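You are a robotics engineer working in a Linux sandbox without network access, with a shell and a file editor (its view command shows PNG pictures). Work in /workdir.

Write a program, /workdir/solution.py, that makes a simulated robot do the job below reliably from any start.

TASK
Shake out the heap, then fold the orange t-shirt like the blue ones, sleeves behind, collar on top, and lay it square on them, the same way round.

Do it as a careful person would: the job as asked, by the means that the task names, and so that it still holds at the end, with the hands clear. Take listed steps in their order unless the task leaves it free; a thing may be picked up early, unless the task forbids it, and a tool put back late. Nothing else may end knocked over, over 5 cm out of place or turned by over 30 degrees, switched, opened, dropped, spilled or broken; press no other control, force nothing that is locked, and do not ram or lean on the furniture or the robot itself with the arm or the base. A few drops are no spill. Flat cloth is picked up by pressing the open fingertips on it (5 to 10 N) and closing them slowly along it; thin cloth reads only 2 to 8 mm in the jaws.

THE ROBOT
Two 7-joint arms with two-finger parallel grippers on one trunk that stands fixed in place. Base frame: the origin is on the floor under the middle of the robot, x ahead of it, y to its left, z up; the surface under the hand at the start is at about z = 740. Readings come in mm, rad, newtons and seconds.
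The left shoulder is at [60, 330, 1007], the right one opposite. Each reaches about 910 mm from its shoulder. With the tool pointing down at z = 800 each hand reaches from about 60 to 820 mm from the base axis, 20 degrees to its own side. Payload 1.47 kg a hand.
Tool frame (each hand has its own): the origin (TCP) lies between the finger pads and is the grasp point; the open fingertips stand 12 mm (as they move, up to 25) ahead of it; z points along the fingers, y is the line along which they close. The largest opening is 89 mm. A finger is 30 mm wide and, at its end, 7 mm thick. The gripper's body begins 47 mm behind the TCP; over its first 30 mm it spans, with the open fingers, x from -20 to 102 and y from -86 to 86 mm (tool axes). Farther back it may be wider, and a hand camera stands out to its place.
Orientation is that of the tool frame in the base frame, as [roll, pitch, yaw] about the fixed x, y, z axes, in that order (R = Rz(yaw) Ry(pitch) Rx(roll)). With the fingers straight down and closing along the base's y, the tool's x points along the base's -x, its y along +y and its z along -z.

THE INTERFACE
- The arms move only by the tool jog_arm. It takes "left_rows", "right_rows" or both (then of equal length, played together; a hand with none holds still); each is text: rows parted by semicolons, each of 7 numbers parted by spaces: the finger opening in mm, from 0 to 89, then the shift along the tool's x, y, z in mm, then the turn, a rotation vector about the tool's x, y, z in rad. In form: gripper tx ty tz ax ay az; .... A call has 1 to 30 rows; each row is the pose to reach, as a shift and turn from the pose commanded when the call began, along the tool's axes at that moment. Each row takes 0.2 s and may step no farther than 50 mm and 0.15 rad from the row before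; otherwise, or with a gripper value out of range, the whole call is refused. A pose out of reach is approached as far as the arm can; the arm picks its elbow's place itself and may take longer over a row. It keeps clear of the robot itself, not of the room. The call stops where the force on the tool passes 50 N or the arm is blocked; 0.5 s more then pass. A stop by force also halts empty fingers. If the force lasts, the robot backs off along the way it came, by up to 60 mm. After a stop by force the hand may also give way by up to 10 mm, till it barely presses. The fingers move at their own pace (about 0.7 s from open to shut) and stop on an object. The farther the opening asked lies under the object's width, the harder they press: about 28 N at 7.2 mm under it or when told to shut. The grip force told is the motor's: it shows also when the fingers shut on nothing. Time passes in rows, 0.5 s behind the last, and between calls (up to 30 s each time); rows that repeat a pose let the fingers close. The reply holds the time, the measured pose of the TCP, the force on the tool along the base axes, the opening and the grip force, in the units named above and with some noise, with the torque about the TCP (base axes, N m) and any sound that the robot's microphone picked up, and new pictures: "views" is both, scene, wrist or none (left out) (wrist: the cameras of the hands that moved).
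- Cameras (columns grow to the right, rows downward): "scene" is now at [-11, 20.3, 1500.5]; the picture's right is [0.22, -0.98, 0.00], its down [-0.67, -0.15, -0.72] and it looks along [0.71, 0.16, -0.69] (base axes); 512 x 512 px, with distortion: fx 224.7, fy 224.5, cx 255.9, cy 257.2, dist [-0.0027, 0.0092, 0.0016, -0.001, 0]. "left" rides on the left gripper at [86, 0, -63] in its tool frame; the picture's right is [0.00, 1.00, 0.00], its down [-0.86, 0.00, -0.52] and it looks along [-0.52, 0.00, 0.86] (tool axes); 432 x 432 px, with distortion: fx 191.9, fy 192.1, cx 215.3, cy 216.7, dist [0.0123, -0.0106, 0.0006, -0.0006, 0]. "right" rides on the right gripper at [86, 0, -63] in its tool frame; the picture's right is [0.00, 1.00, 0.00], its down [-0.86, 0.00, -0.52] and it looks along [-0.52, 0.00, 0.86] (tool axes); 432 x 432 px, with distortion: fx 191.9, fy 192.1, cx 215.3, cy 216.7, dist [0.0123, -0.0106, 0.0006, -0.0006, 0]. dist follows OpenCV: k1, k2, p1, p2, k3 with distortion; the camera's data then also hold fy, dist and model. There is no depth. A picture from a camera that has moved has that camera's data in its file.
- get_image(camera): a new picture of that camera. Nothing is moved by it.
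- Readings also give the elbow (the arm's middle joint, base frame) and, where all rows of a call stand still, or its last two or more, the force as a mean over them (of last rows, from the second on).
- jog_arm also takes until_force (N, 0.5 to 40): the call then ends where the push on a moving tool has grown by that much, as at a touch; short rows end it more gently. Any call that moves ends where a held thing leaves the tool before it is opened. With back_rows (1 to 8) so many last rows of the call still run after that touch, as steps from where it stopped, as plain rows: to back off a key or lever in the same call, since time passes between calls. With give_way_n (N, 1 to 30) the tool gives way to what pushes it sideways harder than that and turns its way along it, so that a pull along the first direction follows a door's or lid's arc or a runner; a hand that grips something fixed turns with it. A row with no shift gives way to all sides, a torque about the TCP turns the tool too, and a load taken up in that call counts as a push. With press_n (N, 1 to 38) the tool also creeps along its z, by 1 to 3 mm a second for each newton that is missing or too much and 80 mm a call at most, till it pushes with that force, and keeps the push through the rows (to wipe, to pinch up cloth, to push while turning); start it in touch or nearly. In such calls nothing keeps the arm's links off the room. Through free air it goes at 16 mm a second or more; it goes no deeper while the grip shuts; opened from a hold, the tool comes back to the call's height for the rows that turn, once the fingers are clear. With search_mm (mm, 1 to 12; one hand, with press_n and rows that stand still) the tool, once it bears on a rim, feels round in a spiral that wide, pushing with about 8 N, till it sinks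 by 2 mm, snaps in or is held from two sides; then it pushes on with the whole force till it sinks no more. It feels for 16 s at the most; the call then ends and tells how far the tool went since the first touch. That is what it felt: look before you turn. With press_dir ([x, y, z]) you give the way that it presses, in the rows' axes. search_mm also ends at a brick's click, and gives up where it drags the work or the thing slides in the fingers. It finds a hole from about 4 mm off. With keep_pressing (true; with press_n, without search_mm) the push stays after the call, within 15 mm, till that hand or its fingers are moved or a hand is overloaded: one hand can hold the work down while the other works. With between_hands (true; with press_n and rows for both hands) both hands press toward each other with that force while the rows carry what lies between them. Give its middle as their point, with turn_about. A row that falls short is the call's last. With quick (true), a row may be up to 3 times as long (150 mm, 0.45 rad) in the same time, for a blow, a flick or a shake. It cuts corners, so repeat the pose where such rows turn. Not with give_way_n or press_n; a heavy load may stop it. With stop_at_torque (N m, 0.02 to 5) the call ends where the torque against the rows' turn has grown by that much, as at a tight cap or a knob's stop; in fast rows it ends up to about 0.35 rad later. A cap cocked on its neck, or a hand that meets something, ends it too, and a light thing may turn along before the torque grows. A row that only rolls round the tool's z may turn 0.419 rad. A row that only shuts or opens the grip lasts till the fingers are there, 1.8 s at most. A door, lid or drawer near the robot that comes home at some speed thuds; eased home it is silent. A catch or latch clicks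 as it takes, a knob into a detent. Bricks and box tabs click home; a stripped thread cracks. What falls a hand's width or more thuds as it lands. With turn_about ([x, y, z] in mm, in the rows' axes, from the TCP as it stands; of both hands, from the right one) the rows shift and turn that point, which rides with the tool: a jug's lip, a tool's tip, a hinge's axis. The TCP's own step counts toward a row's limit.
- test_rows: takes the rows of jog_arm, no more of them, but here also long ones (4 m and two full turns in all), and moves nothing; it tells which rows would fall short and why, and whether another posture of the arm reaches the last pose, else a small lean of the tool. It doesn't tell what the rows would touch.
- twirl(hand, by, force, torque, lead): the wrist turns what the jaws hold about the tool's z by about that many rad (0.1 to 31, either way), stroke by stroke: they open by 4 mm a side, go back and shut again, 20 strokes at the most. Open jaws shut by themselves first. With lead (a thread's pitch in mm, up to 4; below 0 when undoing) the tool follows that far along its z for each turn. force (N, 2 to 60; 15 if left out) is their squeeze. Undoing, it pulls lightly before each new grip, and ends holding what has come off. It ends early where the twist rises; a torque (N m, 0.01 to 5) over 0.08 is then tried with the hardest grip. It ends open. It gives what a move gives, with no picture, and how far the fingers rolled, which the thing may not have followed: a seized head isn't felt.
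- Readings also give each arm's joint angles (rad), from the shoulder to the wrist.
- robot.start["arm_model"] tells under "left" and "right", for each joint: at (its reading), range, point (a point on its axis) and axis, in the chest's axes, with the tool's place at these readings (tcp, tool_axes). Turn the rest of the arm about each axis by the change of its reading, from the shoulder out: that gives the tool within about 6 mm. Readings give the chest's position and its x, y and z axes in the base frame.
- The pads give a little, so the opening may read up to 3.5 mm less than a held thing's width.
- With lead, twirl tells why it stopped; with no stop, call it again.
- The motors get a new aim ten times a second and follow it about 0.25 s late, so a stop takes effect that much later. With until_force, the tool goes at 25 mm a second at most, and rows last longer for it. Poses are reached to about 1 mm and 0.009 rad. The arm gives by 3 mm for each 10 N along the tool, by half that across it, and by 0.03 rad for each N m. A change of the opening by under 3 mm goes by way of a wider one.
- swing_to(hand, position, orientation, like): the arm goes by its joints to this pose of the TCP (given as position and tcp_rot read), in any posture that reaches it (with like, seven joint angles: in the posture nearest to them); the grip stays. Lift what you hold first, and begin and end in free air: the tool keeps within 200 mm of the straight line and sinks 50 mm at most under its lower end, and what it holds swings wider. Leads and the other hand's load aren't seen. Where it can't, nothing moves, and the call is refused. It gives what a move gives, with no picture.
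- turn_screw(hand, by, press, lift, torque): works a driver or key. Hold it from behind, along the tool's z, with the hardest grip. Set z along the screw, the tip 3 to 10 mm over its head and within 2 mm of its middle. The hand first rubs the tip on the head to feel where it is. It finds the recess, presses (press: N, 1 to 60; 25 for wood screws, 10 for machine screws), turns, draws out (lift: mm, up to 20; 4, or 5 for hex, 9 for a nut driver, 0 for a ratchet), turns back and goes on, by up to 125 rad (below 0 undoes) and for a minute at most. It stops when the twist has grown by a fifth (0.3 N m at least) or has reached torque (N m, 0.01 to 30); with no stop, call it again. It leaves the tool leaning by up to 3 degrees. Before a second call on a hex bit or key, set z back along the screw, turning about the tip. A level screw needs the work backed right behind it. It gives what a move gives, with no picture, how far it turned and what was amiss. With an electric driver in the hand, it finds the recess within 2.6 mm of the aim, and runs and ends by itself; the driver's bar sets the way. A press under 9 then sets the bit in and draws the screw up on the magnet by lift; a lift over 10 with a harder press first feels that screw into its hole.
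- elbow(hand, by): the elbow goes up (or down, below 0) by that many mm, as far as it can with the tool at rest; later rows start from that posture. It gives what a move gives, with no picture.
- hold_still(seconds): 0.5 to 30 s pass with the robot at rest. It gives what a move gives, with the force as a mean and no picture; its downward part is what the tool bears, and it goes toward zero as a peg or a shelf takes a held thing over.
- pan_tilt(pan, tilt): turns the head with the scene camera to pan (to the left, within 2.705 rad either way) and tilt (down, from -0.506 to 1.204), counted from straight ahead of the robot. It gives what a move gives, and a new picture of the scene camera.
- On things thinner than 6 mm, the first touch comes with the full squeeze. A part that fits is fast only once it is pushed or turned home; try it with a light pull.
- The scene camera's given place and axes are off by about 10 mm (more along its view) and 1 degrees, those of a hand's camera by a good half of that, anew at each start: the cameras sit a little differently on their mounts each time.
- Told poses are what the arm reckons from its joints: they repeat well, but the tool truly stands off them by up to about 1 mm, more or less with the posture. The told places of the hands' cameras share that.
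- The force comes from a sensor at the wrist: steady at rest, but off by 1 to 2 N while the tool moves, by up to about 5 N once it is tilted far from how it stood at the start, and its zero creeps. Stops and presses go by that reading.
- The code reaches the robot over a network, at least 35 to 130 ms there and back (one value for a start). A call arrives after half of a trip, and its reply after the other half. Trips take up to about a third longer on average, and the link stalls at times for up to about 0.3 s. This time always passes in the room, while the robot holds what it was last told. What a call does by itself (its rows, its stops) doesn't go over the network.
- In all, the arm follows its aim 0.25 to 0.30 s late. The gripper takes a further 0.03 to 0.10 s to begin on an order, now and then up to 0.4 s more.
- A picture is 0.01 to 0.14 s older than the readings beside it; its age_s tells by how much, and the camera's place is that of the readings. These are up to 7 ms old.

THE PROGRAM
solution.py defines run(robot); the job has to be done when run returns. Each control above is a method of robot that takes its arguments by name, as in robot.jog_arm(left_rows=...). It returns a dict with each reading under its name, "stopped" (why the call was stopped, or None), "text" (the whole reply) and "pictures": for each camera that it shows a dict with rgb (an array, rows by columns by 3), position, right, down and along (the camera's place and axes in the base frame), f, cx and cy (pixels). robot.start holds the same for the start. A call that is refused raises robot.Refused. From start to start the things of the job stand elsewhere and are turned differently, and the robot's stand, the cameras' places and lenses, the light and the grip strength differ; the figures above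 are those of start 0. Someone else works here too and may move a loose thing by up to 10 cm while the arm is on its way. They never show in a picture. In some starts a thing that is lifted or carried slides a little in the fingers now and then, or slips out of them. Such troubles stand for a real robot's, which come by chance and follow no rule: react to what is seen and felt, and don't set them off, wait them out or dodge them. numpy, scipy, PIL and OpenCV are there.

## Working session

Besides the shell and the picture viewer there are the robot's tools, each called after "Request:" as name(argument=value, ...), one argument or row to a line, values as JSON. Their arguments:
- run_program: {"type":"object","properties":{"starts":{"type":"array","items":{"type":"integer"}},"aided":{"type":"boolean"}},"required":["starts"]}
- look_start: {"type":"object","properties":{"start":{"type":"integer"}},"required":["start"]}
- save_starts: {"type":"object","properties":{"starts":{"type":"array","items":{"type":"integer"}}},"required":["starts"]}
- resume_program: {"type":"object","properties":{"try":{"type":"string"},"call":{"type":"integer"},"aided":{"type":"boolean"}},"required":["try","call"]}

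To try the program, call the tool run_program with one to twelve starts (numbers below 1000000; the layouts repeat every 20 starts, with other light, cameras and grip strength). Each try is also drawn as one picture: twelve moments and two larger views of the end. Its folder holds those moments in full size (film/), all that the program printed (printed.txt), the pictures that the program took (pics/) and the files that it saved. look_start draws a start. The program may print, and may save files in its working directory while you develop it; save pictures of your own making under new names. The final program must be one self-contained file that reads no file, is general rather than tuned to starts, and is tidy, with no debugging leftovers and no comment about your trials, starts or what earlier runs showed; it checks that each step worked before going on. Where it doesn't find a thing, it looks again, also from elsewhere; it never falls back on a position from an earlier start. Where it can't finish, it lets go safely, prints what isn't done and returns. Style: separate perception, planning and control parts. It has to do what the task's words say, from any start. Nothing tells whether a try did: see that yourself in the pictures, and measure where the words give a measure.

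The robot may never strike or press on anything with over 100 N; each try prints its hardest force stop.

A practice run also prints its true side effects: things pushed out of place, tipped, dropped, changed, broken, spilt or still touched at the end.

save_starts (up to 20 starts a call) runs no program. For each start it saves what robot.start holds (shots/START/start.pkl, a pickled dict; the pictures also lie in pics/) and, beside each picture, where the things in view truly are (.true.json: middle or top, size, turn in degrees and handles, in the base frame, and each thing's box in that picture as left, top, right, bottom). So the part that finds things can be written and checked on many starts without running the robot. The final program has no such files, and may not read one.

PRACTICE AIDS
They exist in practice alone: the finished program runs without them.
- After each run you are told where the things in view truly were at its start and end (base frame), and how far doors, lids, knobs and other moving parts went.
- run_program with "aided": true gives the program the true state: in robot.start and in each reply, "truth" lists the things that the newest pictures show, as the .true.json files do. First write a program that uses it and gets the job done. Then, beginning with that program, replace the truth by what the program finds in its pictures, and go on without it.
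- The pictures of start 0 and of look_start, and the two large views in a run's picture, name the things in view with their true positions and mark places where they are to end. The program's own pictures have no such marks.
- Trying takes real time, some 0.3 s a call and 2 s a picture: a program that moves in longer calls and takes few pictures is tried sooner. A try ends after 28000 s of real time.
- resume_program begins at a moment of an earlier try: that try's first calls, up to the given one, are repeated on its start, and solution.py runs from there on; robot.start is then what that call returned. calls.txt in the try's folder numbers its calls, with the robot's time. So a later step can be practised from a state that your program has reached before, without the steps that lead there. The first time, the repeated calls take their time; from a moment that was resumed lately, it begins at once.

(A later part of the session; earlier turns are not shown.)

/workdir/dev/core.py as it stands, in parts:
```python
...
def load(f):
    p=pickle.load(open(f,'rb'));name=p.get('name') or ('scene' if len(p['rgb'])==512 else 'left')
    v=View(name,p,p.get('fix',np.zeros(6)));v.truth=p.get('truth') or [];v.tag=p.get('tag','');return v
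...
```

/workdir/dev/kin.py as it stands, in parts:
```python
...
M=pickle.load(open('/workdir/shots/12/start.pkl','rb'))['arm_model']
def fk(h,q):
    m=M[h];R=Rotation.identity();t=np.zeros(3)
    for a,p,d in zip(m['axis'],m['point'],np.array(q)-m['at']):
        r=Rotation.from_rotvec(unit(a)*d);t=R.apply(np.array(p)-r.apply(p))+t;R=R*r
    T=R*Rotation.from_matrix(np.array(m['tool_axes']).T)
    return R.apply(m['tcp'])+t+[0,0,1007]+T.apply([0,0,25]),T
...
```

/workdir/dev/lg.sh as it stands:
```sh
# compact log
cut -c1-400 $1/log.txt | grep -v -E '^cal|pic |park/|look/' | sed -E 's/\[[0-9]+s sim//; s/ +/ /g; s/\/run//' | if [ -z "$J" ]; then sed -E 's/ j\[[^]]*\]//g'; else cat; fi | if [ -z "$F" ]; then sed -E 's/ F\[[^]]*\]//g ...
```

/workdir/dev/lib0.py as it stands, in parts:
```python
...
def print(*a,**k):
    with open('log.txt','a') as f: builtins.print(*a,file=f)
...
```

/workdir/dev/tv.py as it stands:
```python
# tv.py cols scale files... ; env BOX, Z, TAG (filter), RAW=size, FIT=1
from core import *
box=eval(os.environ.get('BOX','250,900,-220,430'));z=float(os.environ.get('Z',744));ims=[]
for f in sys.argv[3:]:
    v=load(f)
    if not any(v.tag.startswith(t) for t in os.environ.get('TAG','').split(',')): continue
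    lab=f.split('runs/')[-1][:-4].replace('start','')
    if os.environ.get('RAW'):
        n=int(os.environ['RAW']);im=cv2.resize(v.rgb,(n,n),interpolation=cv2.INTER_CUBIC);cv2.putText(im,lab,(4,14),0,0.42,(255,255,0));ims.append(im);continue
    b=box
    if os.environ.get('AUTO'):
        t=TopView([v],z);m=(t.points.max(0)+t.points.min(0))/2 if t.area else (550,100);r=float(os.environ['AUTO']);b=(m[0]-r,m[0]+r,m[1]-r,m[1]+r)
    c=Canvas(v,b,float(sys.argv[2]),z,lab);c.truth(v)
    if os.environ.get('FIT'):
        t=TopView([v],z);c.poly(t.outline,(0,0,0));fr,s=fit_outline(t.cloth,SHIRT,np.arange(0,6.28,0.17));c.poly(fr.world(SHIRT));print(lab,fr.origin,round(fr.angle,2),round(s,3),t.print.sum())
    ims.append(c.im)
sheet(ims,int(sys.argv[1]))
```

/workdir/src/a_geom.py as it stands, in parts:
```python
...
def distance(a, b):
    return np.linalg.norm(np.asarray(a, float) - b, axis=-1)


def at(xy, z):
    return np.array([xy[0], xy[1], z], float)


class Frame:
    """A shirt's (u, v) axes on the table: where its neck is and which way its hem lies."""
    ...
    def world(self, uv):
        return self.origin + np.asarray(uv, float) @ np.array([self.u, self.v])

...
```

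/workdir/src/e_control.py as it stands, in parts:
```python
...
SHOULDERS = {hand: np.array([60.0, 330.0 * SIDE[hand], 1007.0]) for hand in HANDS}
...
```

Request:
resume_program(
  try="018_start12",
  call=94,
  aided=true,
)

```text
start 12: the program ran to its end; ended at 183 s after 20 calls; force stops 0; side effects: none; picture: runs/019_start12/film.png
truly, at the start (base frame, mm): orange club t-shirt middle [504.0, 93.0, 775.0], its own corners (two of the hem, then the upper outer ends) [[423.0, 98.0, 742.0], [499.0, 116.0, 741.0], [521.0, -5.0, 741.0], [443.0, 166.0, 744.0]], the middle of its top edge [595.0, 40.0, 741.0], 17% lying open; folded club t-shirt middle [468.0, -341.0, 771.0], turned -84.0 degrees; folded club t-shirt middle [478.0, -334.0, 750.0], turned -85.0 degrees
truly, at the end (base frame, mm): orange club t-shirt middle [408.0, -290.0, 784.0], its own corners (two of the hem, then the upper outer ends) [[479.0, -251.0, 785.0], [480.0, -298.0, 788.0], [418.0, -289.0, 782.0], [438.0, -284.0, 789.0]], the middle of its top edge [537.0, -277.0, 783.0], 26% lying open; folded club t-shirt middle [468.0, -341.0, 771.0], turned -84.0 degrees
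```

```bash
cd /workdir; F=1 sh dev/lg.sh runs/019_start12; grep -h -E "stretch|both|len" runs/004_start{1,2,3,5,12}/printed.txt | cut -c1-170 | head -40; cd dev; Z=795 BOX=270,630,-500,-140 python3 tv.py 3 0.7 ../runs/019_start12/0*.pkl
```

```text
2 156.3] run l:[537, -200, 1033] w4.4 F[0.2, -0.5, -0.3] r:[554, -355, 1034] w3.9 F[-0.6, 0.9, -0.6]
3 160.3] run l:[317, -224, 791] w4.4 F[0.0, -0.8, 0.1] r:[334, -379, 792] w3.9 F[-0.1, 1.4, 1.3]
4 161.9] let_go l:[268, -228, 834] w30.4 F[0.6, -0.2, -0.4] r:[284, -385, 837] w29.9 F[-0.1, 0.4, 0.0]
5 163.7] run l:[307, -191, 956] w30.4 F[0.2, 0.1, 0.0] r:[324, -424, 957] w29.9 F[-0.3, 0.4, 0.0]
9 170.0] pinch r:[537, -334, 840] w50.7 F[-0.2, 0.4, 0.0]
11 172.2] pinch r:[540, -338, 789] w50.7 F[-0.5, 0.1, 0.4]
12 174.2] pinch r:[523, -323, 784] w0.0 F[1.6, -2.0, 6.0]
13 176.8] run r:[566, -373, 790] w0.0 F[-0.8, 0.3, -0.1]
15 178.6] let_go r:[605, -405, 837] w29.9 F[-0.4, 0.2, 0.5]
16 179.6] run r:[604, -406, 933] w29.9 F[-0.3, 0.0, -1.9]
len 357.5389297476488 [np.float64(254.5), np.float64(363.5), np.float64(392.5), np.float64(192.5)]
len 432.0931006362664 [np.float64(199.9000000000001), np.float64(83.90000000000009), np.float64(393.9000000000001), np.float64(416.9000000000001)]
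[ 416.3s sim 54.2] both l:[518, 183, 1177] w4.4 F[0.3, -0.1, -0.5] r:[518, -184, 1177] w3.6 F[-0.3, 0.3, -0.1]
[ 434.8s sim 57.0] stretch l:[518, 221, 1177] w4.4 F[0.4, -3.3, -0.4] r:[518, -224, 1177] w3.6 F[-0.3, 3.4, 0.0] stopped in row 10 (right hand): the force on the tool cha
len 515.8465278253011 [np.float64(514.0999999999999), np.float64(338.0999999999999), np.float64(27.09999999999991), np.float64(499.0999999999999)]
len 467.4929575167067 [np.float64(19.40000000000009), np.float64(279.4000000000001), np.float64(531.4000000000001), np.float64(362.4000000000001)]
[ 357.6s sim 47.1] both l:[519, 200, 1177] w4.0 F[0.2, -0.1, -0.7] r:[519, -200, 1178] w4.8 F[0.2, 0.7, -0.1]
[ 381.7s sim 49.8] stretch l:[519, 238, 1178] w4.0 F[0.0, -3.3, -0.4] r:[518, -238, 1178] w5.2 F[0.2, 3.5, 0.0] stopped in row 10 (right hand): the force on the tool chan
len 688.5265458289855 [np.float64(605.8), np.float64(605.8), np.float64(606.8), np.float64(602.8)]
len 524.4466988809436 [np.float64(525.4000000000001), np.float64(353.4000000000001), np.float64(31.40000000000009), np.float64(512.4000000000001)]
[ 282.0s sim 49.6] both l:[519, 228, 1177] w5.5 F[0.3, -3.9, -0.5] r:[519, -226, 1178] w4.7 F[0.1, 4.0, -0.4]
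[ 296.7s sim 51.2] stretch l:[518, 234, 1178] w5.5 F[0.2, -5.6, -0.7] r:[518, -231, 1178] w4.7 F[0.0, 5.5, -0.5] stopped in row 4 (right hand): the force on the tool chan
len 511.87024658323196 [np.float64(522.4000000000001), np.float64(343.4000000000001), np.float64(23.40000000000009), np.float64(509.4000000000001)]
len 442.2625581371767 [np.float64(43.90000000000009), np.float64(207.9000000000001), np.float64(499.9000000000001), np.float64(334.9000000000001)]
[ 436.7s sim 52.5] both l:[519, 186, 1177] w3.6 F[-0.1, 0.1, -0.2] r:[519, -188, 1178] w6.5 F[0.2, 0.5, -0.5]
[ 460.6s sim 56.1] stretch l:[518, 242, 1176] w3.9 F[0.2, -3.2, -0.4] r:[518, -245, 1177] w6.8 F[0.2, 4.1, -0.7] stopped in row 14 (right hand): the force on the tool cha
len 329.85836891413294 [np.float64(137.0999999999999), np.float64(304.0999999999999), np.float64(351.0999999999999), np.float64(201.0999999999999)]
len 521.796713302158 [np.float64(536.3), np.float64(354.29999999999995), np.float64(19.299999999999955), np.float64(501.29999999999995)]
[ 380.1s sim 43.9] both l:[519, 227, 1178] w4.7 F[0.2, -1.9, -1.0] r:[519, -224, 1182] w4.7 F[0.1, 2.4, -0.5]
[ 400.0s sim 45.6] stretch l:[518, 238, 1179] w4.7 F[0.0, -5.0, -0.4] r:[518, -236, 1183] w4.7 F[-0.2, 4.9, -0.5] stopped in row 5 (left hand): the force on the tool chan
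```

View /workdir/pics/a.png

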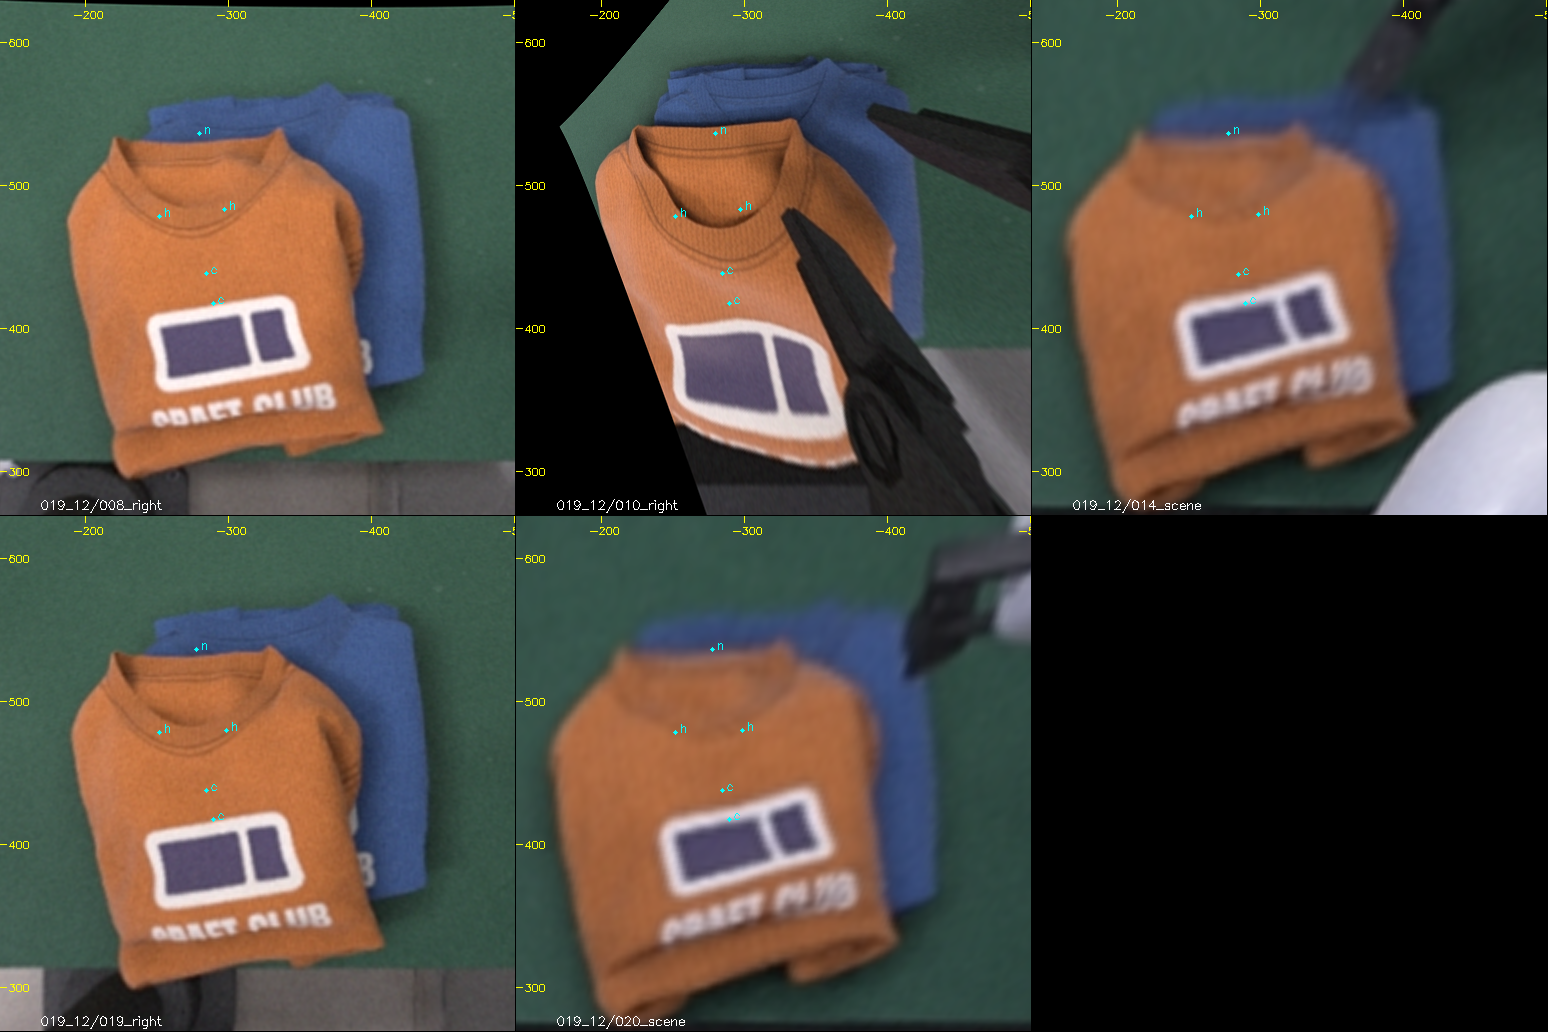

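```bash
cd /workdir/dev; cat > v2.py <<'E'
from core import *
import json
S=SHOULDERS['left']
for k in range(20):
    f=glob.glob(f'../shots/{k}/**/*scene*.true.json',recursive=True)[0]
    t=json.load(open(f));t=t if isinstance(t,list) else t.get('things',t)
    p=max([q for q in t if 'folded' in q['name']],key=lambda q:q['centre'][2])
    fr=Frame(p['centre'][:2],np.radians(p['yaw']+90))
    d=lambda u,v,z:round(distance(at(fr.world((u,v)),z),S))
    print(k,p['centre'][:2],p['yaw']+90,'T1 far',d(82,112,1000),'T1 end',d(82,-95,795),'| T3 first',d(82,-115,1000),'T3 L60',d(82,30,860),'T3 end',d(82,85,795), 'left edge y',round(fr.world([(107,122),(107,-122)])[:,1].max()))
E
python3 v2.py; cat kin.py
```

```text
0 [642.0, -403.0] -2.0 T1 far 956 T1 end 839 | T3 first 800 T3 L60 908 T3 end 960 left edge y -292
1 [623.0, -328.0] 20.0 T1 far 839 T1 end 787 | T3 first 753 T3 L60 815 T3 end 853 left edge y -186
2 [542.0, -481.0] 17.0 T1 far 900 T1 end 871 | T3 first 842 T3 L60 885 T3 end 915 left edge y -343
3 [610.0, -345.0] 28.0 T1 far 822 T1 end 804 | T3 first 774 T3 L60 811 T3 end 840 left edge y -193
from core import *
M=pickle.load(open('/workdir/shots/12/start.pkl','rb'))['arm_model']
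def fk(h,q):
    m=M[h];R=Rotation.identity();t=np.zeros(3)
    for a,p,d in zip(m['axis'],m['point'],np.array(q)-m['at']):
        r=Rotation.from_rotvec(unit(a)*d);t=R.apply(np.array(p)-r.apply(p))+t;R=R*r
    T=R*Rotation.from_matrix(np.array(m['tool_axes']).T)
    return R.apply(m['tcp'])+t+[0,0,1007]+T.apply([0,0,25]),T
def ik(h,p,R,q,n=60):
    q=np.array(q,float)
    def err(q):
        a,T=fk(h,q);return np.r_[(p-a)/300,(R*T.inv()).as_rotvec()]
    for _ in range(n):
        e=err(q)
        if np.linalg.norm(e)<1e-4: break
        J=np.array([(e-err(q+1e-5*d))/1e-5 for d in np.eye(7)]).T
        dq=J.T@np.linalg.solve(J@J.T+1e-3*np.eye(6),e);q+=dq/max(1,abs(dq).max()/0.2)
    return q,np.linalg.norm(err(q))
if __name__=='__main__':
    np.set_printoptions(precision=2)
    for z in (760,800,900,1000):
        for d in (250,300,350,400,450,500,550,600):
            q=[0,-0.3,0,2.2,0,1,0];r=[]
            for l in (0,0.2,0.4,0.6,0.8):
                q,e=ik('left',np.array([60+d,330,z]),Rotation.from_rotvec([0,-l,0])*Rotation.from_euler('z',np.pi)*DOWNWARD,q);r.append(f'{q[5]:5.2f}/{q[3]:.1f}' if e<1e-3 else '   x    ')
            print(z,d,*r)Traceback (most recent call last):
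  File "/workdir/dev/v2.py", line 7, in <module>
    p=max([q for q in t if 'folded' in q['name']],key=lambda q:q['centre'][2])
ValueError: max() iterable argument is empty
```

```bash
cd /workdir/dev; sed -i "s#    f=glob.*#    t=[q for f in glob.glob(f'../shots/{k}/**/*.true.json',recursive=True) for q in (lambda j: j if isinstance(j,list) else j.get('things'))(json.load(open(f)))]#; /t=json.load/d" v2.py; sed -i "s#    p=max(\[#    if not any('folded' in q['name'] for q in t): print(k,'not in view');continue\n    p=max([#" v2.py; python3 v2.py
cat > v3.py <<'E'
from kin import *
from scipy.optimize import minimize
m=M['left'];print(m['range'])
r=minimize(lambda q:-distance(fk('left',q)[0],SHOULDERS['left']),[0,0.3,0,0.8,0,0.3,0],bounds=m['range'])
print(-r.fun,r.x)
E
python3 v3.py
```

```text
0 [642.0, -403.0] -2.0 T1 far 956 T1 end 839 | T3 first 800 T3 L60 908 T3 end 960 left edge y -292
1 [623.0, -328.0] 20.0 T1 far 839 T1 end 787 | T3 first 753 T3 L60 815 T3 end 853 left edge y -186
2 [542.0, -481.0] 17.0 T1 far 900 T1 end 871 | T3 first 842 T3 L60 885 T3 end 915 left edge y -343
3 [610.0, -345.0] 28.0 T1 far 822 T1 end 804 | T3 first 774 T3 L60 811 T3 end 840 left edge y -193
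4 not in view
5 [654.0, -297.0] 31.0 T1 far 818 T1 end 796 | T3 first 765 T3 L60 805 T3 end 836 left edge y -142
6 [484.0, -407.0] 6.0 T1 far 832 T1 end 769 | T3 first 732 T3 L60 803 T3 end 844 left edge y -288
7 [485.0, -415.0] 12.0 T1 far 824 T1 end 783 | T3 first 749 T3 L60 804 T3 end 840 left edge y -285
8 [496.0, -298.0] -14.0 T1 far 806 T1 end 673 | T3 first 624 T3 L60 752 T3 end 811 left edge y -165
9 [629.0, -395.0] -14.0 T1 far 969 T1 end 824 | T3 first 781 T3 L60 911 T3 end 969 left edge y -262
10 [606.0, -380.0] -10.0 T1 far 933 T1 end 799 | T3 first 756 T3 L60 879 T3 end 935 left edge y -253
11 [499.0, -374.0] -24.0 T1 far 886 T1 end 736 | T3 first 689 T3 L60 826 T3 end 888 left edge y -227
12 [468.0, -341.0] 6.0 T1 far 771 T1 end 705 | T3 first 666 T3 L60 741 T3 end 785 left edge y -222
13 [654.0, -325.0] -3.0 T1 far 916 T1 end 788 | T3 first 745 T3 L60 864 T3 end 919 left edge y -212
14 [619.0, -405.0] 6.0 T1 far 922 T1 end 832 | T3 first 796 T3 L60 884 T3 end 929 left edge y -286
15 [605.0, -436.0] -6.0 T1 far 963 T1 end 843 | T3 first 803 T3 L60 914 T3 end 966 left edge y -317
16 [565.0, -374.0] -12.0 T1 far 904 T1 end 771 | T3 first 726 T3 L60 850 T3 end 907 left edge y -244
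17 [575.0, -312.0] -15.0 T1 far 875 T1 end 729 | T3 first 682 T3 L60 816 T3 end 877 left edge y -177
18 [510.0, -322.0] -20.0 T1 far 846 T1 end 700 | T3 first 651 T3 L60 788 T3 end 849 left edge y -180
19 [500.0, -377.0] -23.0 T1 far 887 T1 end 739 | T3 first 692 T3 L60 828 T3 end 889 left edge y -231
[[-3.05433, 3.05433], [-2.02458, 2.05949], [-3.05433, 3.05433], [-0.05236, 3.15905], [-3.05433, 3.05433], [-1.65806, 3.10669], [-3.05433, 3.05433]]
931.1886094169968 [ 0.   0.3 -2.3  0.4 -0.   0.   0. ]
```

```bash
cd /workdir/dev; python3 tv.py 2 1.2 ../runs/015_start12/004_scene.pkl ../runs/017_start12/004_scene.pkl 2>&1 | tail -1; cp ../pics/a.png ../pics/b.png; RAW=600 python3 tv.py 2 1.2 ../runs/015_start12/004_scene.pkl ../runs/017_start12/004_scene.pkl; python3 -c "
import cv2,numpy as np
a=cv2.imread('../pics/a.png');b=cv2.imread('../pics/b.png');b=cv2.resize(b,(a.shape[1],int(b.shape[0]*a.shape[1]/b.shape[1])));cv2.imwrite('../pics/a.png',np.vstack([a,b]))"
```

```text
(no output)
```

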